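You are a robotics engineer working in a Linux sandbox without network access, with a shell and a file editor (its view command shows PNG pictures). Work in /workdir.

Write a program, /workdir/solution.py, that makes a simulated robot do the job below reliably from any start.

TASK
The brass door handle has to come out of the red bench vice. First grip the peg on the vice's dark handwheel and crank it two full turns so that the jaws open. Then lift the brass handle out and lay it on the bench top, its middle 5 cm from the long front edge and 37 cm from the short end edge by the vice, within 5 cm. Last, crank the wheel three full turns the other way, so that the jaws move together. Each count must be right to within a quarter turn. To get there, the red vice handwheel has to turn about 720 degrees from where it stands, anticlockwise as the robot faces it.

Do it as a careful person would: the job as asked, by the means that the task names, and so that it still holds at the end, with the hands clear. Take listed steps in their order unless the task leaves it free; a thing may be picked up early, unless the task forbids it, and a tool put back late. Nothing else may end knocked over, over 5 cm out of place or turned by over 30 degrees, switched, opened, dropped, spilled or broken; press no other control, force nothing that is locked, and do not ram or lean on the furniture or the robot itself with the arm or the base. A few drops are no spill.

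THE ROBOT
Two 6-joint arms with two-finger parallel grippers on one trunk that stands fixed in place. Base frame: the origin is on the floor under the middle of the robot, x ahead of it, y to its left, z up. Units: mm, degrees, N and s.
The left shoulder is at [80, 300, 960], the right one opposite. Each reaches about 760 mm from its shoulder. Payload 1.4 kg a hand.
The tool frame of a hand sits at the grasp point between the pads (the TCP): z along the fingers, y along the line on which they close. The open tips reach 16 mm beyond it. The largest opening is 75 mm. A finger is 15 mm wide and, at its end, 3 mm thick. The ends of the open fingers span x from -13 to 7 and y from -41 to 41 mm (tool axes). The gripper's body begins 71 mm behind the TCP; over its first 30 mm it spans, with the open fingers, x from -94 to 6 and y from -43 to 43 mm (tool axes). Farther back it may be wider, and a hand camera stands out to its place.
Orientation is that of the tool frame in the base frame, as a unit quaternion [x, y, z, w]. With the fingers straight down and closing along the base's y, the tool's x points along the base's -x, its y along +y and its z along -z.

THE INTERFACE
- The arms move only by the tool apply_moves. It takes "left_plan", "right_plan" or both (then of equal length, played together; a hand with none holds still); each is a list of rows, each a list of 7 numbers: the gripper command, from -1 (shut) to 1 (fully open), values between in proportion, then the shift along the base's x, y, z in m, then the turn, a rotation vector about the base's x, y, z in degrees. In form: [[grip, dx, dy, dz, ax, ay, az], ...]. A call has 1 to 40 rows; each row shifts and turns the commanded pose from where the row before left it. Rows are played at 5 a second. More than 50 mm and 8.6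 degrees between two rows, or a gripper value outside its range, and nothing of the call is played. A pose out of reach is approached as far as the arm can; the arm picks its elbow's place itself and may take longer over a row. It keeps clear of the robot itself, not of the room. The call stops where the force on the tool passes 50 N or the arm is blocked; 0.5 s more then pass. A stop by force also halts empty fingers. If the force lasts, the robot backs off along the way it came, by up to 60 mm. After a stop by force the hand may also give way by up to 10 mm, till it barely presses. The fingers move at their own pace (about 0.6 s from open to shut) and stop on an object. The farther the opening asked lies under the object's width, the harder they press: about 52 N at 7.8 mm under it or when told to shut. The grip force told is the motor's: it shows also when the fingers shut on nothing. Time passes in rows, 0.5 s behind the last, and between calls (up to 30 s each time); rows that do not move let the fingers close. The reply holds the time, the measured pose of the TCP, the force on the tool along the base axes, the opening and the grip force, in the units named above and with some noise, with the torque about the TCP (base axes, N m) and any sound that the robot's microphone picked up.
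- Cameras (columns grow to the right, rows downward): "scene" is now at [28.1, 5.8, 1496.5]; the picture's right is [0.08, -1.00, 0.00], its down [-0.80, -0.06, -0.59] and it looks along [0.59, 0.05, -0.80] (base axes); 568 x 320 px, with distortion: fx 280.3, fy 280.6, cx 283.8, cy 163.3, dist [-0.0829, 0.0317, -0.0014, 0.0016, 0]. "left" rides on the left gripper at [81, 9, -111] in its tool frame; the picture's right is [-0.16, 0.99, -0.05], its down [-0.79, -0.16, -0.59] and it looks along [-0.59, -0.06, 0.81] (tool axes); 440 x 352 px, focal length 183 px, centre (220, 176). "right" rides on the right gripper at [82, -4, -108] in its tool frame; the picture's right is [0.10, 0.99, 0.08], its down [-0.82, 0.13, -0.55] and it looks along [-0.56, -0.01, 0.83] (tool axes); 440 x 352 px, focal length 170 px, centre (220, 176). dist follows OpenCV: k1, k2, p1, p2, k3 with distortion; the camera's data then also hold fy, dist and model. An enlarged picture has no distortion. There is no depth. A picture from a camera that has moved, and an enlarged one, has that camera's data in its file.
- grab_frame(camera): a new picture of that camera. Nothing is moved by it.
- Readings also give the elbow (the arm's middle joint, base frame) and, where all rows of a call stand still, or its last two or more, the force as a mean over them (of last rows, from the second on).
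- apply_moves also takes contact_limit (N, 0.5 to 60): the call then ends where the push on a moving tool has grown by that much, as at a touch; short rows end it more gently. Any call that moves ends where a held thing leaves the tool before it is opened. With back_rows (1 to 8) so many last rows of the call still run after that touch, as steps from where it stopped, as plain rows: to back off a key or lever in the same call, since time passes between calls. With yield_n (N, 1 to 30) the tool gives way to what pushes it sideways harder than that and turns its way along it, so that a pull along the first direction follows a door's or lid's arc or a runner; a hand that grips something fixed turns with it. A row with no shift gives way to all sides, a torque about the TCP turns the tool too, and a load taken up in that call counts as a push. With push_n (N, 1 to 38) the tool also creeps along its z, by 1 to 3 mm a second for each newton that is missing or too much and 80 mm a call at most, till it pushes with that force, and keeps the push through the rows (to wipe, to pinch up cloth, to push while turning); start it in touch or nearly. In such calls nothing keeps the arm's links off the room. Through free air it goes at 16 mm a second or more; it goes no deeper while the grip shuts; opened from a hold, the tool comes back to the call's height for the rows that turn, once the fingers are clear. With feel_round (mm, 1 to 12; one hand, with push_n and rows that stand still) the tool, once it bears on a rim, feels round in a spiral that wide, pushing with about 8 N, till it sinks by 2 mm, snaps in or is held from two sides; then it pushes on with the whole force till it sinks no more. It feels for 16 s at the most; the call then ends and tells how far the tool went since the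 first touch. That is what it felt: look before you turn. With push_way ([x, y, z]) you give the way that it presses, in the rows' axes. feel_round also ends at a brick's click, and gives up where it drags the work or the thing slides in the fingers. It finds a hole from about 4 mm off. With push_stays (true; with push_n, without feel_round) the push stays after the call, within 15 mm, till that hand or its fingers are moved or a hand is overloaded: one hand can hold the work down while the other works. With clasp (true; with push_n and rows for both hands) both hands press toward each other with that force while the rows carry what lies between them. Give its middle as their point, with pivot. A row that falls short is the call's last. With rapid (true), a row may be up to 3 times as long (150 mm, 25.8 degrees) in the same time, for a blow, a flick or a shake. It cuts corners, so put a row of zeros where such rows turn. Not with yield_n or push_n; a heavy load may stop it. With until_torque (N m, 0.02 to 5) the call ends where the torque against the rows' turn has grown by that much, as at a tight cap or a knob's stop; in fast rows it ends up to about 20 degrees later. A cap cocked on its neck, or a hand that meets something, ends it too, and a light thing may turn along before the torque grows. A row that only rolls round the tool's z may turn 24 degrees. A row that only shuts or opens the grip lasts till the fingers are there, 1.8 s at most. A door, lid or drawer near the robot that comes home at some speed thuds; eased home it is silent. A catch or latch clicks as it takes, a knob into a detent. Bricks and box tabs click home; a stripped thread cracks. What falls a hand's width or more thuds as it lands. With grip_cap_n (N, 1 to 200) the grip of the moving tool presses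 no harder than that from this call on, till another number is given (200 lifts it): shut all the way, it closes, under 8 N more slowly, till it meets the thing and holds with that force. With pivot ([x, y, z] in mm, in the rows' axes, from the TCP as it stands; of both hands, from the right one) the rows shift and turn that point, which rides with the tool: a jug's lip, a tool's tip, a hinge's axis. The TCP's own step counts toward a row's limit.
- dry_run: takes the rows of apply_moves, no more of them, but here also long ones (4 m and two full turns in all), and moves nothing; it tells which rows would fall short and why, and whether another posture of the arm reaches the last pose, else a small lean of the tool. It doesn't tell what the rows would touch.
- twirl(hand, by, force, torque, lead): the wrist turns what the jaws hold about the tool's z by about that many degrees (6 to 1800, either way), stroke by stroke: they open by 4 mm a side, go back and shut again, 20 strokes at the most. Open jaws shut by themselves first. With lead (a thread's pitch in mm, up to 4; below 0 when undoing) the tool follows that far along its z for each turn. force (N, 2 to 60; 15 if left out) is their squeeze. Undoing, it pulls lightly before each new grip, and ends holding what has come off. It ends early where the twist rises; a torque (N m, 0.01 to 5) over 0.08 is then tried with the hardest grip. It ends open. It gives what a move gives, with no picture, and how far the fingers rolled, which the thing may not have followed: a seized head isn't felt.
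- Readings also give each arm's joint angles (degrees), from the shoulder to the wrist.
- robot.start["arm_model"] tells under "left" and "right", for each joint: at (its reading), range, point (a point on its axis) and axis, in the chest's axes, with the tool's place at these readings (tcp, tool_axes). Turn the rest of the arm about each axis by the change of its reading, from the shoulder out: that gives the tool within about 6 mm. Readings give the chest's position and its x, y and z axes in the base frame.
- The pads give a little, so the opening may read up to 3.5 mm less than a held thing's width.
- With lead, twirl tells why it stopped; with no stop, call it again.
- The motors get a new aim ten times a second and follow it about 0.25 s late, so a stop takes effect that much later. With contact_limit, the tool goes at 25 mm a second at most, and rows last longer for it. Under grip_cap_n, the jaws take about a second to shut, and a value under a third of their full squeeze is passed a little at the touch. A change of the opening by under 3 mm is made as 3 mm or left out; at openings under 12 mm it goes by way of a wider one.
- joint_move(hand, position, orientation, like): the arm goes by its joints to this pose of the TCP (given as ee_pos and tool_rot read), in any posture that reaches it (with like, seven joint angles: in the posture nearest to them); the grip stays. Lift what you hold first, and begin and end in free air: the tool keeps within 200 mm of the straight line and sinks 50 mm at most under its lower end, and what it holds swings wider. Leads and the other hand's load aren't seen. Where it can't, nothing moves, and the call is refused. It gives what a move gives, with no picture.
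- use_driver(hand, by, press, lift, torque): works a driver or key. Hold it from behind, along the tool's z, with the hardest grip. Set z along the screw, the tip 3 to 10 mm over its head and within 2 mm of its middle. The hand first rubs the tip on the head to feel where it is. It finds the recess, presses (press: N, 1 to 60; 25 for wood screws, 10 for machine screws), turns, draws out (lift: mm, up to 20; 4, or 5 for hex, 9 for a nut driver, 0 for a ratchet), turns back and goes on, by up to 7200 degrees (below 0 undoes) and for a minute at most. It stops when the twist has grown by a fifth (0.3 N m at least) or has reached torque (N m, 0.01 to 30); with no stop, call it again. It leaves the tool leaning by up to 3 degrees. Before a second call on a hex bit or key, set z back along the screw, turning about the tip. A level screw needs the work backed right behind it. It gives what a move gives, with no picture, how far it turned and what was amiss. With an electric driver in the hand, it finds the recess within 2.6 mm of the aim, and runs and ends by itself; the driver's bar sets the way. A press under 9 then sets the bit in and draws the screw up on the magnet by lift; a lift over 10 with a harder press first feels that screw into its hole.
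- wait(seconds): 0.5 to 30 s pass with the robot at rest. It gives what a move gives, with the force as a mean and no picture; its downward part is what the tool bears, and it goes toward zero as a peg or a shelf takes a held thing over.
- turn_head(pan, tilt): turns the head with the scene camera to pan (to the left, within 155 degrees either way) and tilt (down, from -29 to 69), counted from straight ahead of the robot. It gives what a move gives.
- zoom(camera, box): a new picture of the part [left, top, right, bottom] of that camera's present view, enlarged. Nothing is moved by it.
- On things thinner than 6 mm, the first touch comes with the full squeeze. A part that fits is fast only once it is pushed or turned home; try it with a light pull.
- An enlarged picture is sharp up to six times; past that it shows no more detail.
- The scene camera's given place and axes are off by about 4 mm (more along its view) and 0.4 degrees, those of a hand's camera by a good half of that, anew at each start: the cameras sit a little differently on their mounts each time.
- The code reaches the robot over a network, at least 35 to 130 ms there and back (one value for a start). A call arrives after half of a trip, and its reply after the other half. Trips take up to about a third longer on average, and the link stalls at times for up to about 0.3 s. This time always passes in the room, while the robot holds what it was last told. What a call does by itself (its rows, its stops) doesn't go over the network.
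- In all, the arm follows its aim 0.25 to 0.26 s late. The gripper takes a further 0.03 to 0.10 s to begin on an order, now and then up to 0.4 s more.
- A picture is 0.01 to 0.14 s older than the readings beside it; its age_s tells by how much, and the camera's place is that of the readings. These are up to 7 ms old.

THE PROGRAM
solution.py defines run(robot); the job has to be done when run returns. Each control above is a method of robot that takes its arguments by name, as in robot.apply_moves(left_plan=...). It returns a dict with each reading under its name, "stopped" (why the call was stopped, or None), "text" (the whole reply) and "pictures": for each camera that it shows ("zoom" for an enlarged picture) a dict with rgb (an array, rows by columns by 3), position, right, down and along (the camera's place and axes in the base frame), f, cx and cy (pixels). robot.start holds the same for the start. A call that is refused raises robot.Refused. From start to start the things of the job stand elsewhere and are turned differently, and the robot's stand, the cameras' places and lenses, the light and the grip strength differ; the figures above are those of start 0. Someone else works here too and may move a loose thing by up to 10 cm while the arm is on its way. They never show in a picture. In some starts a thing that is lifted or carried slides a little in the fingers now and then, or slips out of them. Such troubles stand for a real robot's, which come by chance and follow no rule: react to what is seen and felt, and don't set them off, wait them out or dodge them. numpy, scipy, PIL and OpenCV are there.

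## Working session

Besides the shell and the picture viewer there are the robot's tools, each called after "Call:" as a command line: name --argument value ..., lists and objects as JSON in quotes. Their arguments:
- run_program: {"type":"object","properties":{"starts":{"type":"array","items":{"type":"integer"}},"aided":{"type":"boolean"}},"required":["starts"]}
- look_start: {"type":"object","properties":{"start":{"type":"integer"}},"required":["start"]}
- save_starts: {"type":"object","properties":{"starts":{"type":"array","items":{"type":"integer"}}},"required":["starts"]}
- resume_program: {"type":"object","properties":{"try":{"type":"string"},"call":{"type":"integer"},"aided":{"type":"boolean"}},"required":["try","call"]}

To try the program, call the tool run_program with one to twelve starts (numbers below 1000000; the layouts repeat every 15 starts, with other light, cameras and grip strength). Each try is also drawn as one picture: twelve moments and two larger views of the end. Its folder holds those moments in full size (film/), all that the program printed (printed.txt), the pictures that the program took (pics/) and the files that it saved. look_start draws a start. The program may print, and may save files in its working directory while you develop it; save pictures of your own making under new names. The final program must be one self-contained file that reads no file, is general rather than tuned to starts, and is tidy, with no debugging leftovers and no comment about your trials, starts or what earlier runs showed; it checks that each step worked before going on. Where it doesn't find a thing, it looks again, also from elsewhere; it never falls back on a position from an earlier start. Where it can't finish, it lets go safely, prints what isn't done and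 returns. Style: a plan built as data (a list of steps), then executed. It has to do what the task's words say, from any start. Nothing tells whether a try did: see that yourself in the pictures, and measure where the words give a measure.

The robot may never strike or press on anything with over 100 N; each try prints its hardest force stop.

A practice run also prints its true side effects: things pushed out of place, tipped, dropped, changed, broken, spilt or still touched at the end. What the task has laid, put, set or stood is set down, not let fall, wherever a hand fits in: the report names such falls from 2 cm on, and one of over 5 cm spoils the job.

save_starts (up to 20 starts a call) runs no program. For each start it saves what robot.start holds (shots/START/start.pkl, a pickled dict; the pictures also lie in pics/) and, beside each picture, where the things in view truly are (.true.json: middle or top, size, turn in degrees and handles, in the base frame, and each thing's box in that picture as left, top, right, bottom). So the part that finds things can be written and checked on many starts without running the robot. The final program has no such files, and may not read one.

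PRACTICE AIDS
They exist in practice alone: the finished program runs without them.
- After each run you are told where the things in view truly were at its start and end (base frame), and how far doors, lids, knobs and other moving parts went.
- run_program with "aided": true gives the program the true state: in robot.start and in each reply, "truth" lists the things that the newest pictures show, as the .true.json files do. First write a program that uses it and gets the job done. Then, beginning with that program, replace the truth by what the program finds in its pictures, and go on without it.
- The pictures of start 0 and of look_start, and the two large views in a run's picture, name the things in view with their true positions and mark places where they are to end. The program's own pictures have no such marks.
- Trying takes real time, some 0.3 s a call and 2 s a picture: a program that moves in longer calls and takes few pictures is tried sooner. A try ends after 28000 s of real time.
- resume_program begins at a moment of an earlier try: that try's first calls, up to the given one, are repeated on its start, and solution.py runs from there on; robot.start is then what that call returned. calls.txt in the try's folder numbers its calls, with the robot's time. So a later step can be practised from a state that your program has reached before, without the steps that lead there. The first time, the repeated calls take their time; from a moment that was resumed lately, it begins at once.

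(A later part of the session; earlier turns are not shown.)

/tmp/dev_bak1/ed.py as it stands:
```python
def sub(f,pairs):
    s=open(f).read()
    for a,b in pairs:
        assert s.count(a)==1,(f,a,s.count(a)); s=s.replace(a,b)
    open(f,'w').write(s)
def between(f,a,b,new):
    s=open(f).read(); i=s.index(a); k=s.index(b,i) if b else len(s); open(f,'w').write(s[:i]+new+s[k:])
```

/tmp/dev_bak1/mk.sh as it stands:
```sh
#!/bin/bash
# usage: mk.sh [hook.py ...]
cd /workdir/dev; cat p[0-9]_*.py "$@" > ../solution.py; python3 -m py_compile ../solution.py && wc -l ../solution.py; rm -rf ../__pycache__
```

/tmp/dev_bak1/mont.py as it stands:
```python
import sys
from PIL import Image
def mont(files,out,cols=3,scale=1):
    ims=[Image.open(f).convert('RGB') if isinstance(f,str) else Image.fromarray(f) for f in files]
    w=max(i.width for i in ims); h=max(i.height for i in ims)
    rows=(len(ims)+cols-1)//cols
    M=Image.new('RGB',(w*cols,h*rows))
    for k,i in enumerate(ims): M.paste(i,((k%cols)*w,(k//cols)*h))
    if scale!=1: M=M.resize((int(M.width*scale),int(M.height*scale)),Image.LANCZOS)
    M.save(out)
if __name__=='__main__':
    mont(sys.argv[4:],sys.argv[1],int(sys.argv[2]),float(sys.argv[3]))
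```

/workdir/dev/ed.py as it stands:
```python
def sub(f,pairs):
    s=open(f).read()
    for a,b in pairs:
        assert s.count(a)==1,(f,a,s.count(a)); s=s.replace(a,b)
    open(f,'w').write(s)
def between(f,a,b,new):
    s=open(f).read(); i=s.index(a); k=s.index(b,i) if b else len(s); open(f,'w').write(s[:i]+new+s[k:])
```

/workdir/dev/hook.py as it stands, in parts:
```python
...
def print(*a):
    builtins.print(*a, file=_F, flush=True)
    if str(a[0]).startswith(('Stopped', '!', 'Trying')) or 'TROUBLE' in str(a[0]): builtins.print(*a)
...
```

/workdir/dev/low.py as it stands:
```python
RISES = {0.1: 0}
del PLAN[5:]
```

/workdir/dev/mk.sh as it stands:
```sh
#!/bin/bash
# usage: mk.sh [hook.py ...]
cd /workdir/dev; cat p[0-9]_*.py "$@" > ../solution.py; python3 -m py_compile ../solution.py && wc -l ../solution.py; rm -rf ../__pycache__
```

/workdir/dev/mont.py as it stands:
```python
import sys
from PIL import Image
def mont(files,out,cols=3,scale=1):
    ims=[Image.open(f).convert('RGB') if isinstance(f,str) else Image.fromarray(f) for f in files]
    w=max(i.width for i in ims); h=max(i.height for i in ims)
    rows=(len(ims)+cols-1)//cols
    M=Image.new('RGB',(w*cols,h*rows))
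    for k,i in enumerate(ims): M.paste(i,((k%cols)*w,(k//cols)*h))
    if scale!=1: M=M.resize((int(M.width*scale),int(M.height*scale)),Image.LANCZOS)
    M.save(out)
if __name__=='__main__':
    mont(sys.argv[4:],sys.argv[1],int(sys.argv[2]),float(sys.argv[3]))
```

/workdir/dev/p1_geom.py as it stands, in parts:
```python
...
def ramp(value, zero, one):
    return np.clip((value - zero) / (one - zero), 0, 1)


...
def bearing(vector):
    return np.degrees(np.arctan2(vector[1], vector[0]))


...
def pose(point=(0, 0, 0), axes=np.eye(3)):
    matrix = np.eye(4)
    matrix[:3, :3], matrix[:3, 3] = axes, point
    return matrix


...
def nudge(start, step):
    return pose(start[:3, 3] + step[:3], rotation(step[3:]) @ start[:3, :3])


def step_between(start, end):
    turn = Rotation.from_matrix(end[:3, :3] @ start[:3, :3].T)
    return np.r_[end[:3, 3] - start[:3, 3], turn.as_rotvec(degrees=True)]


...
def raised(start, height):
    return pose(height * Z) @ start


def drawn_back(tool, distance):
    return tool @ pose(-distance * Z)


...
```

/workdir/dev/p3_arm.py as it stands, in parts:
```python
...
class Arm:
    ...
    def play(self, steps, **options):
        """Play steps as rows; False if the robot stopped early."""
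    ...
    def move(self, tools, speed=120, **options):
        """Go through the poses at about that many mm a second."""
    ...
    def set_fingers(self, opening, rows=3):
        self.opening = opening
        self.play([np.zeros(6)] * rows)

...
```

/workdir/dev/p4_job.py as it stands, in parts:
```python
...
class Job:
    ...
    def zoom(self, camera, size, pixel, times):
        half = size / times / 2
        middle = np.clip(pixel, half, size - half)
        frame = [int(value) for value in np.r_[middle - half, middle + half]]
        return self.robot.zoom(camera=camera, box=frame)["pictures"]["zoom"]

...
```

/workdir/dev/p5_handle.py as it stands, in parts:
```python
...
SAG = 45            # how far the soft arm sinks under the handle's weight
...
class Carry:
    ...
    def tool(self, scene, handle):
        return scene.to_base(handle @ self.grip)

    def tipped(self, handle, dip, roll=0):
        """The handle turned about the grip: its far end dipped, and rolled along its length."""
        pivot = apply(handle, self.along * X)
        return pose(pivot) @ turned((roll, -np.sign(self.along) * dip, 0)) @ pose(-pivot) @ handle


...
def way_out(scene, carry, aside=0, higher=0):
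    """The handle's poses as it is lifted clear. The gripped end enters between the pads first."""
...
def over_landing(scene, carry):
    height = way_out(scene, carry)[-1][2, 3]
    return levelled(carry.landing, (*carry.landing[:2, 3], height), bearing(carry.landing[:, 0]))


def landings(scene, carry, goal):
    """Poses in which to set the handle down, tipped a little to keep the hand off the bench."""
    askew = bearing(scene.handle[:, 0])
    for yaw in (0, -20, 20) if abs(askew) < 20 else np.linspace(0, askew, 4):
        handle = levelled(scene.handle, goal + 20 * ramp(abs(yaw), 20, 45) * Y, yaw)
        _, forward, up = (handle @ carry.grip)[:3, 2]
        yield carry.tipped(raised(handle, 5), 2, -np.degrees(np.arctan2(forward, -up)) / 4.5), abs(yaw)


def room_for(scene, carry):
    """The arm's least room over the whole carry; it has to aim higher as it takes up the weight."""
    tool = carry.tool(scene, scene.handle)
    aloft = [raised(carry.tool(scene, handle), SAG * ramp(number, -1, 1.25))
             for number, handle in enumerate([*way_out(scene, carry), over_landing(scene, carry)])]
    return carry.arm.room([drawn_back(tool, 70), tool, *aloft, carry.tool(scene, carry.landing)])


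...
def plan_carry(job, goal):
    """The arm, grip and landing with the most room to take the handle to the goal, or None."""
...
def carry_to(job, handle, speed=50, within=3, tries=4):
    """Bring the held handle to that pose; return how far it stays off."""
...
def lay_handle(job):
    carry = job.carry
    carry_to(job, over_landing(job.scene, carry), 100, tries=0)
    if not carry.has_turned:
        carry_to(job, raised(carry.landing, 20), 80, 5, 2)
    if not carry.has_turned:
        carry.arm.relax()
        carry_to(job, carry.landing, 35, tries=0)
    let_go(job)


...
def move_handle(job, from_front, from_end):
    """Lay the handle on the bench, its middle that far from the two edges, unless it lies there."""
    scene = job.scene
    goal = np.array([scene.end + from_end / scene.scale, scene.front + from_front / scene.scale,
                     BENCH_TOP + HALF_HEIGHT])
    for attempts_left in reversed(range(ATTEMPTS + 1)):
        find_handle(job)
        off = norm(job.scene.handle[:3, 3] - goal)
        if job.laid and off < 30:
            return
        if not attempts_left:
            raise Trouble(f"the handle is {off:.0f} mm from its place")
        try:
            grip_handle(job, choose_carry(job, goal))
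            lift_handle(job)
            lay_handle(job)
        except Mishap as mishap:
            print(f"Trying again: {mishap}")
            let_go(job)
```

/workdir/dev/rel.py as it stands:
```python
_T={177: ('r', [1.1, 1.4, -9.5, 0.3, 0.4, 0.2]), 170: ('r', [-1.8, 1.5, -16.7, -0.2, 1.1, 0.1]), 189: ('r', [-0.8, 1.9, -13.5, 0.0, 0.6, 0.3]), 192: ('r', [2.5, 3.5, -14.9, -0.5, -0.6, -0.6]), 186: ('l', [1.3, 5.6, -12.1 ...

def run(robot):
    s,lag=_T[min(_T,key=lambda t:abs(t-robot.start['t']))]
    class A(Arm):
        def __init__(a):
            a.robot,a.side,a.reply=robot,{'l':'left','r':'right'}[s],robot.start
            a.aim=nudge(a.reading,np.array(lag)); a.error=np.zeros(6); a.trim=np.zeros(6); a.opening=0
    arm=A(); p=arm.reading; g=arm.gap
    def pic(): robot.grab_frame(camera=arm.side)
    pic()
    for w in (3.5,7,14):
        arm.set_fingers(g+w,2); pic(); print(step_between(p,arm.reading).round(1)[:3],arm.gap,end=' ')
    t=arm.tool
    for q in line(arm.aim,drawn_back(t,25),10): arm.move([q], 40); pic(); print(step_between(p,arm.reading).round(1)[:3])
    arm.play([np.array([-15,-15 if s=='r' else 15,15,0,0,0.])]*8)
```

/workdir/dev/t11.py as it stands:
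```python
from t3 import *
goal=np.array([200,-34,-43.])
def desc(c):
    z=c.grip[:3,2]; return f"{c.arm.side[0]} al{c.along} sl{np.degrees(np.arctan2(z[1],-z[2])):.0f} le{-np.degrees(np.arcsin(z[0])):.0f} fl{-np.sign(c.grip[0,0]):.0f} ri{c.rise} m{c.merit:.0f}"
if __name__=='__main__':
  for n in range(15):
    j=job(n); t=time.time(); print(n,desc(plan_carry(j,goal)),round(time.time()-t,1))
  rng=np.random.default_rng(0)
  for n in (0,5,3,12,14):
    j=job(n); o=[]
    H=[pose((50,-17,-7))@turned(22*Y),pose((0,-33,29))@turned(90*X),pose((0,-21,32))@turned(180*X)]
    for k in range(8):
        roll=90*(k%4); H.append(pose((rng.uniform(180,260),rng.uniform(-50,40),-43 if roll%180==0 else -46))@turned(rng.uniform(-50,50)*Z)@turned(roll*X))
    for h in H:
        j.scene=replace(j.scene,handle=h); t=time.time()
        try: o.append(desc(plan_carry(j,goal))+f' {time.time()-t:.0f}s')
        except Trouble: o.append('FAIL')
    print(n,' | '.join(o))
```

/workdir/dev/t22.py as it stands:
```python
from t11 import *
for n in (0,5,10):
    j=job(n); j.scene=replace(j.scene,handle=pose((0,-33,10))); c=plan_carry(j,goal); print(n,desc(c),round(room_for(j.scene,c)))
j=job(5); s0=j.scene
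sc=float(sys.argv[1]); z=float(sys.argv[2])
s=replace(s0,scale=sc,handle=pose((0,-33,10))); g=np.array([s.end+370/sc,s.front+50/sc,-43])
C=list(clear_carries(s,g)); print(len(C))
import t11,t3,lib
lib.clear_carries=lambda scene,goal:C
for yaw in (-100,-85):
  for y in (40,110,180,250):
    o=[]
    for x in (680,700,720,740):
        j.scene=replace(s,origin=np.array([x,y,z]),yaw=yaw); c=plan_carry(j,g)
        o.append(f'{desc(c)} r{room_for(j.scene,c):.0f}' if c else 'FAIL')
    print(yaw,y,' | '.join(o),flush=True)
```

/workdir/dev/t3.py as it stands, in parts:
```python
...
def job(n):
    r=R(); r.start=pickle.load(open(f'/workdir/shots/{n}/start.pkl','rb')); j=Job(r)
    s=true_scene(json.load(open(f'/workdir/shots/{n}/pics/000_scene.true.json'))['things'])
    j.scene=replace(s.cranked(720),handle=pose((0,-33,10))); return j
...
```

View /tmp/m.png

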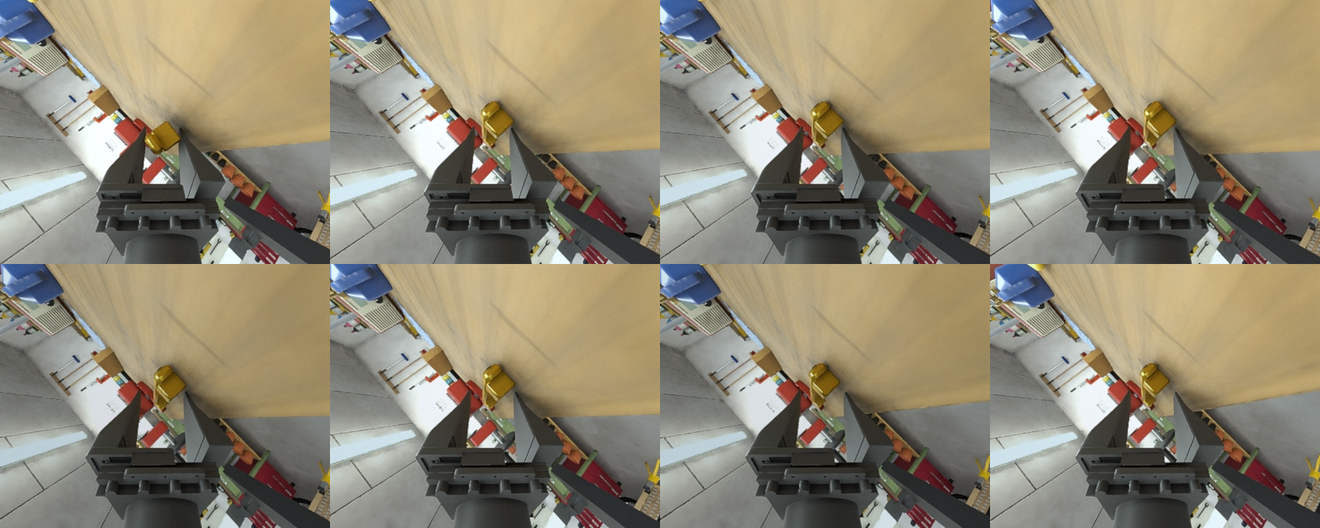

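```bash
cd /workdir/dev && python3 - <<'E'
from ed import *
between('rel.py','    def pic():',None,'''    arm.play([np.array([0,0,2,-4/3,-7/3,0])]*3); print(step_between(p,arm.reading).round(1),arm.reply['right_moment'])
    robot.zoom(camera=arm.side,box=[130,100,310,244])
    arm.set_fingers(g+12); print(step_between(p,arm.reading).round(1))
    robot.zoom(camera=arm.side,box=[130,100,310,244])
    arm.move([drawn_back(arm.tool, 25), raised(drawn_back(arm.tool, 60), 15)], 40)
    arm.play([np.array([-15,-15 if s=='r' else 15,15,0,0,0.])]*8)
''')
E
./mk.sh rel.py
```

```text
1444 ../solution.py
```

Call:
resume_program --try "028_start235" --call 92 --aided true

```text
start 235: the program ran to its end; ended at 177 s after 6 calls; force stops 0; side effects: none; picture: runs/034_start235/film.png
truly, at the start (base frame, mm): red vice handwheel middle [565.0, 71.0, 955.0], turned to 1740.0 degrees (shut 0.0, open 3600.0); brass door handle middle [674.0, 71.0, 962.0], turned 87.0 degrees; main bench top [1003.0, -895.0, 891.0], turned -93.0 degrees; red vice jaw middle [665.0, 71.0, 969.0], slid to 29.6 (shut 0.0, open 61.0); spanners drawer middle [751.0, -94.0, 753.0], slid to 0.0 (shut 0.0, open 347.0)
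truly, at the end (base frame, mm): 
truly, parts that move: red vice handwheel turns from 0 (shut) to 3600 (open) degrees: 1740 at the start, 1740 to 2458.9 on the way, 2458.9 at the end; red vice jaw slides from 0 (shut) to 61 (open) mm: 29.6 at the start, 29.6 to 41.8 on the way, 41.8 at the end; spanners drawer slides from 0 (shut) to 347 (open) mm: 0 at the start, 0 to 0 on the way, 0 at the end; screwdrivers drawer slides from 0 (shut) to 347 (open) mm: 0 at the start, 0 to 0 on the way, 0 at the end
[ 1.   1.  -0.2 -2.5 -6.3  0.5] [0.19, 0.12, 0.04]
[ 4.1  1.2  4.1 -2.7 -8.2  0.5]
```

Call:
resume_program --try "028_start230" --call 99 --aided true

```text
start 230: the program ran to its end; ended at 185 s after 6 calls; force stops 0; side effects: none; picture: runs/035_start230/film.png
truly, at the start (base frame, mm): red vice handwheel middle [563.0, 124.0, 954.0], turned to 1740.0 degrees (shut 0.0, open 3600.0); brass door handle middle [671.0, 118.0, 961.0], turned 84.0 degrees; red vice jaw middle [663.0, 119.0, 969.0], slid to 29.6 (shut 0.0, open 61.0); screwdrivers drawer middle [683.0, -573.0, 752.0], slid to 0.0 (shut 0.0, open 347.0); spanners drawer middle [739.0, -51.0, 752.0], slid to 0.0 (shut 0.0, open 347.0)
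truly, at the end (base frame, mm): red vice handwheel middle [551.0, 125.0, 952.0], turned to 2440.1 degrees (shut 0.0, open 3600.0); brass door handle middle [696.0, -87.0, 907.0], turned 82.0 degrees; main bench top [943.0, -864.0, 890.0], turned -96.0 degrees; oak batten middle [788.0, -46.0, 926.0], turned -54.0 degrees; second skate wheel bearing middle [895.0, -323.0, 918.0], slid to 0.0 (shut 0.0, open 7.0); skate wheel middle [895.0, -323.0, 902.0], turned 80.0 degrees
truly, parts that move: red vice handwheel turns from 0 (shut) to 3600 (open) degrees: 1740 at the start, 1740 to 2440.1 on the way, 2440.1 at the end; red vice jaw slides from 0 (shut) to 61 (open) mm: 29.6 at the start, 29.6 to 41.4 on the way, 41.4 at the end; screwdrivers drawer slides from 0 (shut) to 347 (open) mm: 0 at the start, 0 to 0 on the way, 0 at the end; spanners drawer slides from 0 (shut) to 347 (open) mm: 0 at the start, 0 to 0 on the way, 0 at the end; second skate wheel bearing slides from 0 (shut) to 7 (open) mm: 0 at the start, 0 to 0 on the way, 0 at the end
[ 0.6  3.2  1.4 -2.8 -6.5  0.9] [-0.14, 0.13, 0.01]
[ 3.8  2.8  5.8 -2.8 -7.7  0.7]
```

Call:
resume_program --try "027_start225" --call 96 --aided true

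```text
start 225: the program ran to its end; ended at 200 s after 6 calls; force stops 0; side effects: none; picture: runs/036_start225/film.png
truly, at the start (base frame, mm): red vice handwheel middle [553.0, 79.0, 945.0], turned to 1740.0 degrees (shut 0.0, open 3600.0); brass door handle middle [660.0, 92.0, 952.0], turned 94.0 degrees; main bench top [1091.0, -810.0, 882.0], turned -86.0 degrees; red vice jaw middle [650.0, 91.0, 960.0], slid to 29.0 (shut 0.0, open 60.0)
truly, at the end (base frame, mm): 
truly, parts that move: red vice handwheel turns from 0 (shut) to 3600 (open) degrees: 1740 at the start, 1740 to 2458.1 on the way, 2458.1 at the end; red vice jaw slides from 0 (shut) to 60 (open) mm: 29 at the start, 29 to 41 on the way, 41 at the end; spanners drawer slides from 0 (shut) to 340 (open) mm: 0 at the start, 0 to 0 on the way, 0 at the end; second skate wheel bearing slides from 0 (shut) to 7 (open) mm: 0 at the start, 0 to 0 on the way, 0 at the end; skate wheel bearing slides from 0 (shut) to 7 (open) mm: 0 at the start, 0 to 0 on the way, 0 at the end; screwdrivers drawer slides from 0 (shut) to 340 (open) mm: 0 at the start, 0 to 0 on the way, 0 at the end
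[ 3.5  4.6  1.6 -2.4 -7.8  0.3] [0.16, 0.19, 0.14]
[ 6.9  5.2  6.2 -2.7 -9.2  0.1]
```

```bash
cd /workdir/dev && python3 mont.py /tmp/m.png 3 0.7 $(for d in 034_start235 035_start230 036_start225; do ls ../runs/$d/pics/*zoom.png | tail -2 | head -1; done) $(for d in 034_start235 035_start230 036_start225; do ls ../runs/$d/pics/*zoom.png | tail -1; done) $(for d in 034_start235 035_start230 036_start225; do ls ../runs/$d/film/*.png | tail -1; done); ls ../runs/034_start235/film
```

```text
00_169s.png
01_169s.png
02_169s.png
03_169s.png
04_169s.png
05_169s.png
06_177s.png
07_177s.png
08_177s.png
09_177s.png
10_177s.png
11_177s.png
```

View /tmp/m.png

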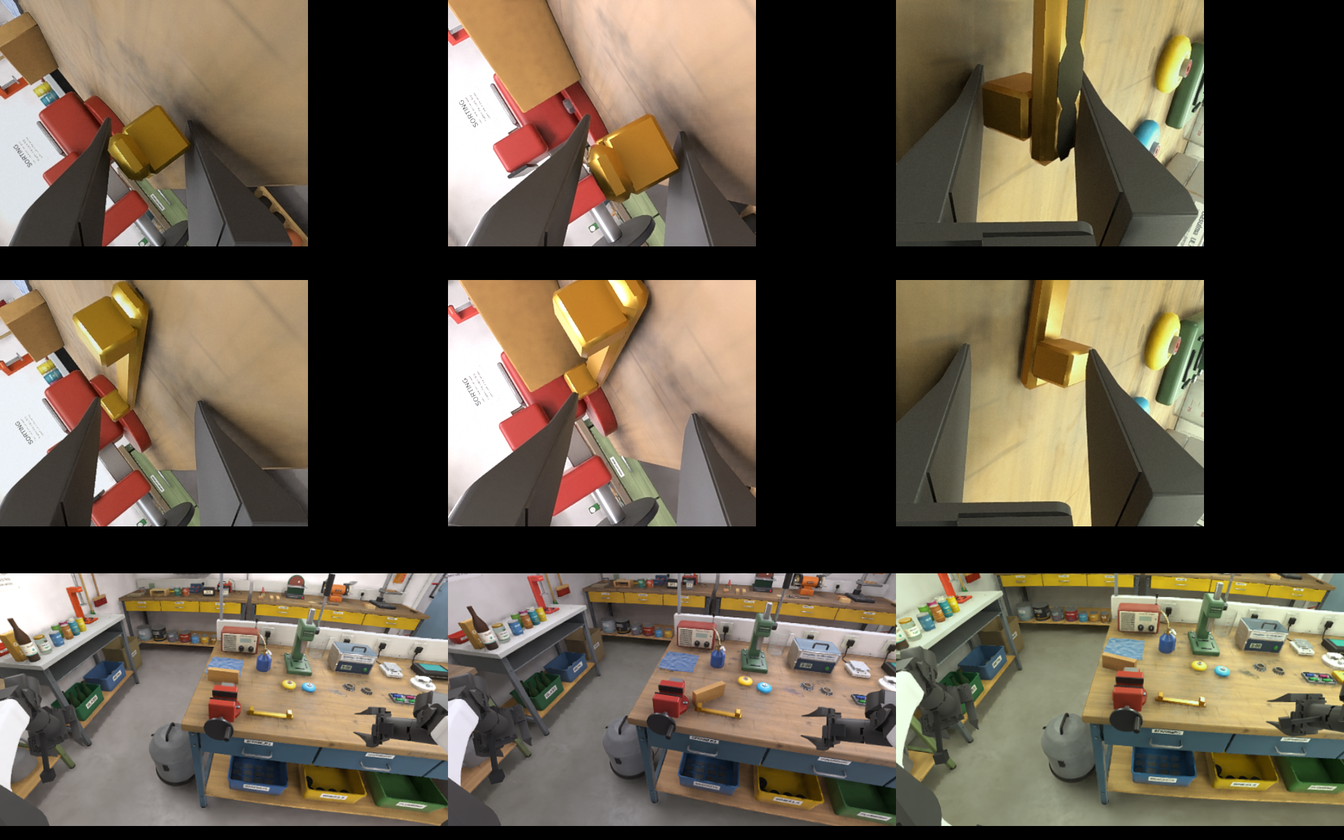

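```bash
cd /workdir/dev && sed -i 's|np.array(\[0,0,2,-4/3,-7/3,0\])|np.array([0,0,2.5,-2/3,11/3,0])|' rel.py && ./mk.sh rel.py
```

```text
1444 ../solution.py
```

Call:
resume_program --try "028_start235" --call 92 --aided true

```text
start 235: the program ran to its end; ended at 177 s after 6 calls; force stops 0; side effects: none; picture: runs/037_start235/film.png
truly, at the start (base frame, mm): red vice handwheel middle [565.0, 71.0, 955.0], turned to 1740.0 degrees (shut 0.0, open 3600.0); brass door handle middle [674.0, 71.0, 962.0], turned 87.0 degrees; main bench top [1003.0, -895.0, 891.0], turned -93.0 degrees; red vice jaw middle [665.0, 71.0, 969.0], slid to 29.6 (shut 0.0, open 61.0); spanners drawer middle [751.0, -94.0, 753.0], slid to 0.0 (shut 0.0, open 347.0)
truly, at the end (base frame, mm): red vice handwheel middle [553.0, 72.0, 955.0], turned to 2458.9 degrees (shut 0.0, open 3600.0); brass door handle middle [657.0, -129.0, 908.0], turned 91.0 degrees; main bench top [1003.0, -895.0, 891.0], turned -93.0 degrees
truly, parts that move: red vice handwheel turns from 0 (shut) to 3600 (open) degrees: 1740 at the start, 1740 to 2458.9 on the way, 2458.9 at the end; red vice jaw slides from 0 (shut) to 61 (open) mm: 29.6 at the start, 29.6 to 41.8 on the way, 41.8 at the end; spanners drawer slides from 0 (shut) to 347 (open) mm: 0 at the start, 0 to 0 on the way, 0 at the end; screwdrivers drawer slides from 0 (shut) to 347 (open) mm: 0 at the start, 0 to 0 on the way, 0 at the end
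[ 4.1  0.1  1.6 -1.1 10.  -0.3] [0.27, -0.14, 0.0]
[ 3.6  0.1  3.4 -1.3 10.4 -0.1]
```

Call:
resume_program --try "028_start230" --call 99 --aided true

```text
start 230: the program ran to its end; ended at 185 s after 6 calls; force stops 0; side effects: none; picture: runs/038_start230/film.png
truly, at the start (base frame, mm): red vice handwheel middle [563.0, 124.0, 954.0], turned to 1740.0 degrees (shut 0.0, open 3600.0); brass door handle middle [671.0, 118.0, 961.0], turned 84.0 degrees; red vice jaw middle [663.0, 119.0, 969.0], slid to 29.6 (shut 0.0, open 61.0); screwdrivers drawer middle [683.0, -573.0, 752.0], slid to 0.0 (shut 0.0, open 347.0); spanners drawer middle [739.0, -51.0, 752.0], slid to 0.0 (shut 0.0, open 347.0)
truly, at the end (base frame, mm): red vice handwheel middle [551.0, 125.0, 952.0], turned to 2440.1 degrees (shut 0.0, open 3600.0); brass door handle middle [634.0, -80.0, 907.0], turned 83.0 degrees; oak batten middle [788.0, -46.0, 926.0], turned -54.0 degrees; second skate wheel bearing middle [895.0, -323.0, 918.0], slid to 0.0 (shut 0.0, open 7.0); skate wheel middle [895.0, -323.0, 902.0], turned 80.0 degrees
truly, parts that move: red vice handwheel turns from 0 (shut) to 3600 (open) degrees: 1740 at the start, 1740 to 2440.1 on the way, 2440.1 at the end; red vice jaw slides from 0 (shut) to 61 (open) mm: 29.6 at the start, 29.6 to 41.4 on the way, 41.4 at the end; screwdrivers drawer slides from 0 (shut) to 347 (open) mm: 0 at the start, 0 to 0 on the way, 0 at the end; spanners drawer slides from 0 (shut) to 347 (open) mm: 0 at the start, 0 to 0 on the way, 0 at the end; second skate wheel bearing slides from 0 (shut) to 7 (open) mm: 0 at the start, 0 to 0 on the way, 0 at the end
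[ 3.8  1.1  3.8 -1.1  9.8  0.1] [0.16, -0.15, -0.14]
[ 0.9  0.9  2.  -1.5 10.7 -0.1]
```

Call:
resume_program --try "027_start225" --call 96 --aided true

```text
start 225: the program ran to its end; ended at 201 s after 6 calls; force stops 0; side effects: none; picture: runs/039_start225/film.png
truly, at the start (base frame, mm): red vice handwheel middle [553.0, 79.0, 945.0], turned to 1740.0 degrees (shut 0.0, open 3600.0); brass door handle middle [660.0, 92.0, 952.0], turned 94.0 degrees; main bench top [1091.0, -810.0, 882.0], turned -86.0 degrees; red vice jaw middle [650.0, 91.0, 960.0], slid to 29.0 (shut 0.0, open 60.0)
truly, at the end (base frame, mm): red vice handwheel middle [541.0, 78.0, 945.0], turned to 2458.1 degrees (shut 0.0, open 3600.0); brass door handle middle [674.0, -110.0, 896.0], turned 90.0 degrees; main bench top [1091.0, -810.0, 882.0], turned -86.0 degrees; red vice jaw middle [638.0, 90.0, 960.0], slid to 41.0 (shut 0.0, open 60.0)
truly, parts that move: red vice handwheel turns from 0 (shut) to 3600 (open) degrees: 1740 at the start, 1740 to 2458.1 on the way, 2458.1 at the end; red vice jaw slides from 0 (shut) to 60 (open) mm: 29 at the start, 29 to 41 on the way, 41 at the end; spanners drawer slides from 0 (shut) to 340 (open) mm: 0 at the start, 0 to 0 on the way, 0 at the end; second skate wheel bearing slides from 0 (shut) to 7 (open) mm: 0 at the start, 0 to 0 on the way, 0 at the end; skate wheel bearing slides from 0 (shut) to 7 (open) mm: 0 at the start, 0 to 0 on the way, 0 at the end; screwdrivers drawer slides from 0 (shut) to 340 (open) mm: 0 at the start, 0 to 0 on the way, 0 at the end
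[ 3.3  0.8 -0.9 -2.  10.2 -0.4] [0.1, -0.13, 0.03]
[ 7.2  0.3  2.9 -1.8  9.1 -0.6]
```

```bash
cd /workdir/dev && D="037_start235 038_start230 039_start225"; python3 mont.py /tmp/m.png 3 0.7 $(for d in $D; do ls ../runs/$d/pics/*zoom.png | tail -2 | head -1; done) $(for d in $D; do ls ../runs/$d/pics/*zoom.png | tail -1; done)
```

```text
(no output)
```

View /tmp/m.png

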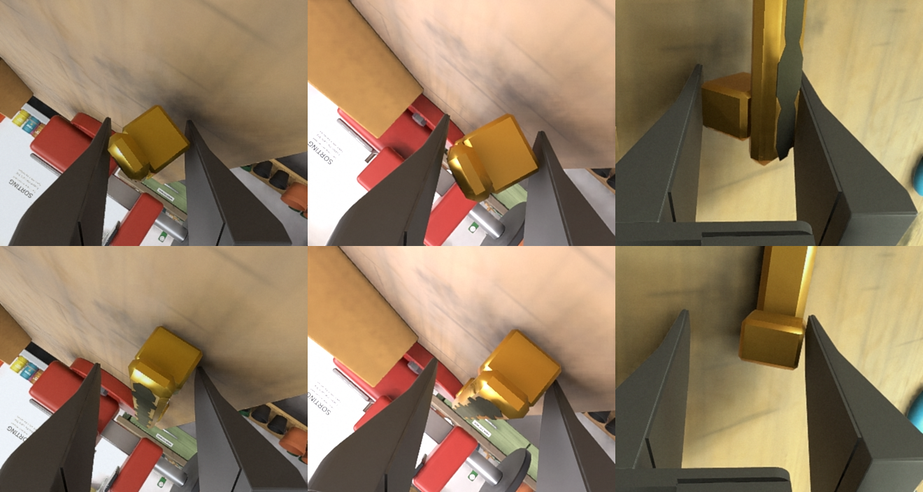

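```bash
cd /workdir/dev && python3 - <<'E'
from ed import *
sub('p5_handle.py',[
('''    """Poses in which to set the handle down, tipped a little to keep the hand off the bench."""''',
 '''    """Poses in which to set the handle down, tipped so that it meets the bench before the fingers do."""'''),
('''        yield carry.tipped(raised(handle, 5), 2, -np.degrees(np.arctan2(forward, -up)) / 4.5), abs(yaw)
''','''        roll = np.clip(bearing((-up, -forward)) / 2.2, -22, 22)
        yield carry.tipped(raised(handle, 7), 3, roll), abs(yaw)
'''),
('''    aloft = [raised(carry.tool(scene, handle), SAG * ramp(number, -1, 1.25))
             for number, handle in enumerate([*way_out(scene, carry), over_landing(scene, carry)])]
''','''    way = [*way_out(scene, carry), over_landing(scene, carry), carry.landing]
    aloft = [raised(carry.tool(scene, handle), SAG * ramp(number, -1, 1.25))
             for number, handle in enumerate(way)]
'''),
('if job.laid and off < 30:','if job.laid and off < 34:')])
E
cat > t24.py <<'E'
from t11 import *
for n in range(15):
    j=job(n); j.scene=replace(j.scene,handle=pose((0,-33,10))); t=time.time(); c=plan_carry(j,goal); print(n,desc(c),round(room_for(j.scene,c)),round(bearing(c.landing[:,0])),round(time.time()-t),end=' | ')
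E
OMP_NUM_THREADS=1 python3 t24.py & OMP_NUM_THREADS=1 timeout 570 python3 t22.py 1.02 952 | tail -8 | sed -E 's/al80 sl[0-9]+ le-?[0-9]+ fl-?1 //g' > /tmp/a.txt; wait; echo; cat /tmp/a.txt; ./mk.sh hook.py
```

```text
0 r al80 sl53 le15 fl1 ri1 m42 3 1 7 | 1 r al80 sl46 le45 fl-1 ri1 m40 40 1 5 | 2 r al80 sl46 le45 fl-1 ri1 m40 43 1 5 | 3 r al80 sl46 le45 fl-1 ri1 m40 39 1 5 | 4 r al80 sl46 le45 fl-1 ri1 m40 25 1 5 | 5 r al80 sl53 le50 fl-1 ri1 m40 16 1 5 | 6 r al80 sl46 le45 fl-1 ri1 m40 46 1 5 | 7 r al80 sl46 le45 fl-1 ri1 m40 29 1 5 | 8 r al80 sl46 le45 fl-1 ri1 m40 38 1 5 | 9 r al80 sl46 le45 fl-1 ri1 m40 45 1 5 | 10 r al80 sl53 le50 fl-1 ri1 m40 17 1 4 | 11 r al80 sl46 le45 fl-1 ri1 m40 43 1 4 | 12 r al80 sl46 le45 fl-1 ri1 m40 34 1 4 | 13 r al80 sl46 le45 fl-1 ri1 m40 36 1 4 | 14 l al80 sl53 le30 fl1 ri1 m42 25 1 4 | 
-100 40 r ri1 m40 r31 | r ri1 m40 r34 | r ri1 m40 r23 | r ri0.55 m40 r27
-100 110 r ri1 m40 r34 | r ri1 m40 r18 | r ri0.55 m40 r22 | r ri0.55 m40 r6
-100 180 r ri0.55 m40 r24 | r ri0.55 m40 r9 | r ri0.1 m40 r2 | FAIL
-100 250 l ri1 m13 r30 | l ri1 m13 r15 | l ri1 m-5 r1 | FAIL
-85 40 r ri1 m21 r18 | r ri0.55 m23 r17 | r ri0.1 m23 r11 | FAIL
-85 110 r ri0.55 m20 r20 | r ri0.1 m20 r17 | FAIL | FAIL
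-85 180 r ri0.1 m20 r9 | FAIL | FAIL | FAIL
-85 250 FAIL | FAIL | FAIL | FAIL
1499 ../solution.py
```

```bash
cd /workdir/dev && python3 - <<'E'
from ed import *
sub('p5_handle.py',[
('''    way = [*way_out(scene, carry), over_landing(scene, carry), carry.landing]
''','''    way = [*way_out(scene, carry), over_landing(scene, carry)]
'''),
('''    carry = job.carry
    carry_to(job, over_landing(job.scene, carry), 100, tries=0)
    if not carry.has_turned:
        carry_to(job, raised(carry.landing, 20), 80, 5, 2)
''','''    carry = job.carry
    over = over_landing(job.scene, carry)
    carry_to(job, over, 100, tries=0)
    if not carry.has_turned:
        carry_to(job, nudge(over, 0.4 * step_between(over, carry.landing)), 80, 5, 2)
''')])
E
OMP_NUM_THREADS=1 timeout 570 python3 t22.py 1.02 952 | sed -E 's/al80 sl[0-9]+ le-?[0-9]+ fl-?1 //g'; echo 'del PLAN[5:]' > low.py; ./mk.sh hook.py low.py
```

```text
0 r ri1 m43 8
5 r ri1 m40 16
10 r ri1 m40 17
238
-100 40 r ri1 m40 r31 | r ri1 m40 r34 | r ri1 m40 r23 | r ri0.55 m40 r27
-100 110 r ri1 m40 r34 | r ri1 m40 r18 | r ri0.55 m40 r22 | r ri0.55 m40 r6
-100 180 r ri0.55 m40 r24 | r ri0.55 m40 r9 | r ri0.1 m40 r2 | FAIL
-100 250 l ri1 m13 r32 | l ri1 m13 r21 | l ri1 m13 r6 | FAIL
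-85 40 r ri1 m41 r10 | r ri1 m30 r2 | r ri0.1 m23 r11 | FAIL
-85 110 r ri0.55 m41 r10 | r ri0.1 m20 r17 | FAIL | FAIL
-85 180 r ri0.1 m40 r3 | FAIL | FAIL | FAIL
-85 250 FAIL | FAIL | FAIL | FAIL
1501 ../solution.py
```

Call:
run_program --starts '[225,260,265,285,239,217,218,222]' --aided true

```text
start 225: the program ran to its end; ended at 212 s after 106 calls; force stops 0; side effects: none; picture: runs/040_start225/film.png
truly, at the start (base frame, mm): red vice handwheel middle [553.0, 79.0, 945.0], turned to 1740.0 degrees (shut 0.0, open 3600.0); brass door handle middle [660.0, 92.0, 952.0], turned 94.0 degrees; main bench top [1091.0, -810.0, 882.0], turned -86.0 degrees; red vice jaw middle [650.0, 91.0, 960.0], slid to 29.0 (shut 0.0, open 60.0)
truly, at the end (base frame, mm): red vice handwheel middle [541.0, 78.0, 945.0], turned to 2459.8 degrees (shut 0.0, open 3600.0); brass door handle middle [673.0, -109.0, 896.0], turned 91.0 degrees; main bench top [1091.0, -810.0, 882.0], turned -86.0 degrees
truly, parts that move: red vice handwheel turns from 0 (shut) to 3600 (open) degrees: 1740 at the start, 1738.3 to 2459.8 on the way, 2459.8 at the end; red vice jaw slides from 0 (shut) to 60 (open) mm: 29 at the start, 29 to 41 on the way, 41 at the end; spanners drawer slides from 0 (shut) to 340 (open) mm: 0 at the start, 0 to 0 on the way, 0 at the end; second skate wheel bearing slides from 0 (shut) to 7 (open) mm: 0 at the start, 0 to 0 on the way, 0 at the end; screwdrivers drawer slides from 0 (shut) to 340 (open) mm: 0 at the start, 0 to 0 on the way, 0 at the end

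start 260: the program ran to its end; ended at 210 s after 118 calls; force stops 0; side effects: none; picture: runs/040_start260/film.png
truly, at the start (base frame, mm): red vice handwheel middle [563.0, 124.0, 954.0], turned to 1740.0 degrees (shut 0.0, open 3600.0); brass door handle middle [673.0, 118.0, 961.0], turned 84.0 degrees; main bench top [943.0, -864.0, 890.0], turned -96.0 degrees; red vice jaw middle [663.0, 119.0, 969.0], slid to 29.6 (shut 0.0, open 61.0); screwdrivers drawer middle [683.0, -573.0, 752.0], slid to 0.0 (shut 0.0, open 347.0); spanners drawer middle [739.0, -51.0, 752.0], slid to 0.0 (shut 0.0, open 347.0)
truly, at the end (base frame, mm): red vice handwheel middle [551.0, 125.0, 953.0], turned to 2446.2 degrees (shut 0.0, open 3600.0); brass door handle middle [637.0, -75.0, 904.0], turned 89.0 degrees; main bench top [943.0, -864.0, 890.0], turned -96.0 degrees
truly, parts that move: red vice handwheel turns from 0 (shut) to 3600 (open) degrees: 1740 at the start, 1740 to 2446.3 on the way, 2446.2 at the end; red vice jaw slides from 0 (shut) to 61 (open) mm: 29.6 at the start, 29.6 to 41.6 on the way, 41.6 at the end; screwdrivers drawer slides from 0 (shut) to 347 (open) mm: 0 at the start, 0 to 0 on the way, 0 at the end; spanners drawer slides from 0 (shut) to 347 (open) mm: 0 at the start, 0 to 0 on the way, 0 at the end; skate wheel bearing slides from 0 (shut) to 7 (open) mm: 0 at the start, 0 to 0 on the way, 0 at the end; second skate wheel bearing slides from 0 (shut) to 7 (open) mm: 0 at the start, 0 to 0 on the way, 0 at the end

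start 265: the program ran to its end; ended at 205 s after 106 calls; force stops 0; side effects: none; picture: runs/040_start265/film.png
truly, at the start (base frame, mm): red vice handwheel middle [565.0, 71.0, 955.0], turned to 1740.0 degrees (shut 0.0, open 3600.0); brass door handle middle [676.0, 71.0, 962.0], turned 87.0 degrees; main bench top [1003.0, -895.0, 891.0], turned -93.0 degrees; red vice jaw middle [665.0, 71.0, 969.0], slid to 29.6 (shut 0.0, open 61.0); spanners drawer middle [751.0, -94.0, 753.0], slid to 0.0 (shut 0.0, open 347.0)
truly, at the end (base frame, mm): red vice handwheel middle [553.0, 72.0, 955.0], turned to 2460.2 degrees (shut 0.0, open 3600.0); brass door handle middle [680.0, -126.0, 905.0], turned 85.0 degrees; main bench top [1003.0, -895.0, 891.0], turned -93.0 degrees
truly, parts that move: red vice handwheel turns from 0 (shut) to 3600 (open) degrees: 1740 at the start, 1740 to 2460.3 on the way, 2460.2 at the end; red vice jaw slides from 0 (shut) to 61 (open) mm: 29.6 at the start, 29.6 to 41.9 on the way, 41.9 at the end; spanners drawer slides from 0 (shut) to 347 (open) mm: 0 at the start, 0 to 0 on the way, 0 at the end; screwdrivers drawer slides from 0 (shut) to 347 (open) mm: 0 at the start, 0 to 0 on the way, 0 at the end

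start 285: the program ran to its end; ended at 218 s after 109 calls; force stops 0; side effects: none; picture: runs/040_start285/film.png
truly, at the start (base frame, mm): red vice handwheel middle [553.0, 79.0, 945.0], turned to 1740.0 degrees (shut 0.0, open 3600.0); brass door handle middle [660.0, 91.0, 952.0], turned 94.0 degrees; red vice jaw middle [650.0, 91.0, 960.0], slid to 29.0 (shut 0.0, open 60.0); spanners drawer middle [753.0, -60.0, 747.0], slid to 0.0 (shut 0.0, open 340.0)
truly, at the end (base frame, mm): red vice handwheel middle [541.0, 78.0, 945.0], turned to 2460.8 degrees (shut 0.0, open 3600.0); brass door handle middle [688.0, -113.0, 896.0], turned 90.0 degrees; main bench top [1091.0, -810.0, 882.0], turned -86.0 degrees
truly, parts that move: red vice handwheel turns from 0 (shut) to 3600 (open) degrees: 1740 at the start, 1736 to 2460.9 on the way, 2460.8 at the end; red vice jaw slides from 0 (shut) to 60 (open) mm: 29 at the start, 28.9 to 41 on the way, 41 at the end; spanners drawer slides from 0 (shut) to 340 (open) mm: 0 at the start, 0 to 0 on the way, 0 at the end; skate wheel bearing slides from 0 (shut) to 7 (open) mm: 0 at the start, 0 to 0 on the way, 0 at the end; second skate wheel bearing slides from 0 (shut) to 7 (open) mm: 0 at the start, 0 to 0 on the way, 0 at the end; screwdrivers drawer slides from 0 (shut) to 340 (open) mm: 0 at the start, 0 to 0 on the way, 0 at the end

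start 239: the program ran to its end; ended at 218 s after 112 calls; force stops 0; side effects: none; picture: runs/040_start239/film.png
truly, at the start (base frame, mm): red vice handwheel middle [377.0, 510.0, 934.0], turned to 1740.0 degrees (shut 0.0, open 3600.0); brass door handle middle [485.0, 512.0, 941.0], turned 89.0 degrees; red vice jaw middle [474.0, 513.0, 948.0], slid to 29.0 (shut 0.0, open 60.0); screwdrivers drawer middle [550.0, -162.0, 736.0], slid to 0.0 (shut 0.0, open 340.0)
truly, at the end (base frame, mm): red vice handwheel middle [365.0, 510.0, 932.0], turned to 2444.1 degrees (shut 0.0, open 3600.0); brass door handle middle [479.0, 313.0, 888.0], turned 90.0 degrees; main bench top [828.0, -426.0, 871.0], turned -91.0 degrees; red vice jaw middle [462.0, 513.0, 948.0], slid to 40.7 (shut 0.0, open 60.0); tapes drawer middle [538.0, -677.0, 736.0], slid to 0.0 (shut 0.0, open 340.0); rechargeable cell middle [721.0, -438.0, 882.0], turned -91.0 degrees; cell tester slide middle [719.0, -613.0, 910.0], slid to -0.0 (shut 0.0, open 9.0); screwdriver bit middle [671.0, -762.0, 1081.0], turned to -0.0 degrees (shut 0.0, open 360.0); rechargeable cell middle [723.0, -368.0, 882.0], turned -91.0 degrees
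truly, parts that move: red vice handwheel turns from 0 (shut) to 3600 (open) degrees: 1740 at the start, 1740 to 2444.2 on the way, 2444.1 at the end; red vice jaw slides from 0 (shut) to 60 (open) mm: 29 at the start, 29 to 40.7 on the way, 40.7 at the end; screwdrivers drawer slides from 0 (shut) to 340 (open) mm: 0 at the start, 0 to 0 on the way, 0 at the end; tapes drawer slides from 0 (shut) to 340 (open) mm: 0 at the start, 0 to 0 on the way, 0 at the end; cell tester slide slides from 0 (shut) to 9 (open) mm: -0 at the start, -0 to -0 on the way, -0 at the end; spanners drawer slides from 0 (shut) to 340 (open) mm: 0 at the start, 0 to 0 on the way, 0 at the end; skate wheel bearing slides from 0 (shut) to 7 (open) mm: 0 at the start, 0 to 0 on the way, 0 at the end; second skate wheel bearing slides from 0 (shut) to 7 (open) mm: 0 at the start, 0 to 0 on the way, 0 at the end
<grip_handle> TROUBLE the fingers did not get a good hold of the handle
Trying again: the fingers did not get a good hold of the handle

start 217: the program ran to its end; ended at 171 s after 92 calls; force stops 0; side effects: none; picture: runs/040_start217/film.png
truly, at the start (base frame, mm): red vice handwheel middle [625.0, 58.0, 953.0], turned to 1740.0 degrees (shut 0.0, open 3600.0); brass door handle middle [711.0, -5.0, 960.0], turned 51.0 degrees; main bench top [419.0, -961.0, 890.0], turned -129.0 degrees; screwdrivers drawer middle [357.0, -583.0, 755.0], slid to 0.0 (shut 0.0, open 340.0); spanners drawer middle [678.0, -180.0, 755.0], slid to 0.0 (shut 0.0, open 340.0); skate wheel middle [663.0, -505.0, 902.0], turned 57.0 degrees; second skate wheel bearing middle [663.0, -505.0, 917.0], slid to 0.0 (shut 0.0, open 7.0); red vice jaw middle [704.0, 1.0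, 967.0], slid to 29.0 (shut 0.0, open 60.0); skate wheel middle [735.0, -432.0, 902.0], turned 0.0 degrees
truly, at the end (base frame, mm): red vice handwheel middle [615.0, 66.0, 952.0], turned to 2458.7 degrees (shut 0.0, open 3600.0); brass door handle middle [575.0, -153.0, 907.0], turned 52.0 degrees; main bench top [419.0, -961.0, 890.0], turned -129.0 degrees; screwdrivers drawer middle [357.0, -583.0, 755.0], slid to 0.0 (shut 0.0, open 340.0); second skate wheel bearing middle [663.0, -505.0, 917.0], slid to 0.0 (shut 0.0, open 7.0); skate wheel middle [663.0, -505.0, 902.0], turned 57.0 degrees; small bicycle sprocket middle [511.0, -765.0, 897.0], turned 51.0 degrees; large bicycle sprocket middle [582.0, -707.0, 897.0], turned 51.0 degrees; rechargeable cell middle [370.0, -852.0, 901.0], turned -129.0 degrees; alkaline cell middle [395.0, -871.0, 901.0], turned -129.0 degrees; skate wheel bearing middle [735.0, -432.0, 917.0], slid to 0.0 (shut 0.0, open 7.0); skate wheel middle [735.0, -432.0, 902.0], turned 0.0 degrees; cell tray middle [361.0, -889.0, 897.0], turned -129.0 degrees
truly, parts that move: red vice handwheel turns from 0 (shut) to 3600 (open) degrees: 1740 at the start, 1738.3 to 2458.7 on the way, 2458.7 at the end; screwdrivers drawer slides from 0 (shut) to 340 (open) mm: 0 at the start, 0 to 0 on the way, 0 at the end; spanners drawer slides from 0 (shut) to 340 (open) mm: 0 at the start, 0 to 0 on the way, 0 at the end; second skate wheel bearing slides from 0 (shut) to 7 (open) mm: 0 at the start, 0 to 0 on the way, 0 at the end; red vice jaw slides from 0 (shut) to 60 (open) mm: 29 at the start, 29 to 41 on the way, 41 at the end; skate wheel bearing slides from 0 (shut) to 7 (open) mm: 0 at the start, 0 to 0 on the way, 0 at the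 end

start 218: the program ran to its end; ended at 185 s after 95 calls; force stops 0; side effects: none; picture: runs/040_start218/film.png
truly, at the start (base frame, mm): red vice handwheel middle [645.0, -11.0, 966.0], turned to 1740.0 degrees (shut 0.0, open 3600.0); brass door handle middle [722.0, -89.0, 974.0], turned 42.0 degrees; spanners drawer middle [659.0, -258.0, 765.0], slid to 0.0 (shut 0.0, open 346.0); screwdrivers drawer middle [270.0, -610.0, 765.0], slid to 0.0 (shut 0.0, open 346.0)
truly, at the end (base frame, mm): red vice handwheel middle [637.0, -2.0, 966.0], turned to 2456.0 degrees (shut 0.0, open 3600.0); brass door handle middle [570.0, -211.0, 920.0], turned 41.0 degrees; main bench top [270.0, -1000.0, 903.0], turned -138.0 degrees; screwdrivers drawer middle [270.0, -610.0, 765.0], slid to 0.0 (shut 0.0, open 346.0); second skate wheel bearing middle [607.0, -584.0, 930.0], slid to 0.0 (shut 0.0, open 7.0); skate wheel middle [607.0, -584.0, 915.0], turned 92.0 degrees; large bicycle sprocket middle [476.0, -772.0, 910.0], turned 42.0 degrees; small bicycle sprocket middle [394.0, -819.0, 910.0], turned 42.0 degrees; skate wheel bearing middle [673.0, -510.0, 930.0], slid to 0.0 (shut 0.0, open 7.0); skate wheel middle [673.0, -510.0, 915.0], turned 9.0 degrees; rechargeable cell middle [239.0, -882.0, 914.0], turned -138.0 degrees; alkaline cell middle [261.0, -907.0, 914.0], turned -138.0 degrees
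truly, parts that move: red vice handwheel turns from 0 (shut) to 3600 (open) degrees: 1740 at the start, 1740 to 2456.1 on the way, 2456 at the end; spanners drawer slides from 0 (shut) to 346 (open) mm: 0 at the start, 0 to 0 on the way, 0 at the end; screwdrivers drawer slides from 0 (shut) to 346 (open) mm: 0 at the start, 0 to 0 on the way, 0 at the end; second skate wheel bearing slides from 0 (shut) to 7 (open) mm: 0 at the start, 0 to 0 on the way, 0 at the end; skate wheel bearing slides from 0 (shut) to 7 (open) mm: 0 at the start, 0 to 0 on the way, 0 at the end; red vice jaw slides from 0 (shut) to 61 (open) mm: 29.5 at the start, 29.5 to 41.7 on the way, 41.7 at the end

start 222: the program ran to its end; ended at 213 s after 110 calls; force stops 0; side effects: none; picture: runs/040_start222/film.png
truly, at the start (base frame, mm): red vice handwheel middle [609.0, -79.0, 939.0], turned to 1740.0 degrees (shut 0.0, open 3600.0); brass door handle middle [680.0, -161.0, 946.0], turned 38.0 degrees; spanners drawer middle [608.0, -323.0, 741.0], slid to 0.0 (shut 0.0, open 340.0); screwdrivers drawer middle [204.0, -643.0, 741.0], slid to 0.0 (shut 0.0, open 340.0); skate wheel middle [521.0, -624.0, 888.0], turned 108.0 degrees; second skate wheel bearing middle [521.0, -624.0, 903.0], slid to 0.0 (shut 0.0, open 7.0); red vice jaw middle [674.0, -153.0, 953.0], slid to 29.0 (shut 0.0, open 60.0); skate wheel middle [608.0, -572.0, 888.0], turned 5.0 degrees; skate wheel bearing middle [608.0, -572.0, 903.0], slid to 0.0 (shut 0.0, open 7.0)
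truly, at the end (base frame, mm): red vice handwheel middle [602.0, -70.0, 938.0], turned to 2458.4 degrees (shut 0.0, open 3600.0); brass door handle middle [504.0, -280.0, 890.0], turned 39.0 degrees; main bench top [178.0, -1025.0, 876.0], turned -142.0 degrees; second skate wheel bearing middle [521.0, -624.0, 903.0], slid to 0.0 (shut 0.0, open 7.0); skate wheel middle [521.0, -624.0, 888.0], turned 108.0 degrees; screwdrivers drawer middle [204.0, -643.0, 741.0], slid to 0.0 (shut 0.0, open 340.0); large bicycle sprocket middle [394.0, -815.0, 883.0], turned 38.0 degrees; skate wheel bearing middle [608.0, -572.0, 903.0], slid to 0.0 (shut 0.0, open 7.0); skate wheel middle [608.0, -572.0, 888.0], turned 5.0 degrees; small bicycle sprocket middle [311.0, -855.0, 883.0], turned 38.0 degrees; rechargeable cell middle [155.0, -907.0, 887.0], turned -142.0 degrees
truly, parts that move: red vice handwheel turns from 0 (shut) to 3600 (open) degrees: 1740 at the start, 1737.9 to 2458.4 on the way, 2458.4 at the end; spanners drawer slides from 0 (shut) to 340 (open) mm: 0 at the start, 0 to 0 on the way, 0 at the end; screwdrivers drawer slides from 0 (shut) to 340 (open) mm: 0 at the start, 0 to 0 on the way, 0 at the end; second skate wheel bearing slides from 0 (shut) to 7 (open) mm: 0 at the start, 0 to 0 on the way, 0 at the end; red vice jaw slides from 0 (shut) to 60 (open) mm: 29 at the start, 29 to 41 on the way, 41 at the end; skate wheel bearing slides from 0 (shut) to 7 (open) mm: 0 at the start, 0 to 0 on the way, 0 at the end
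```

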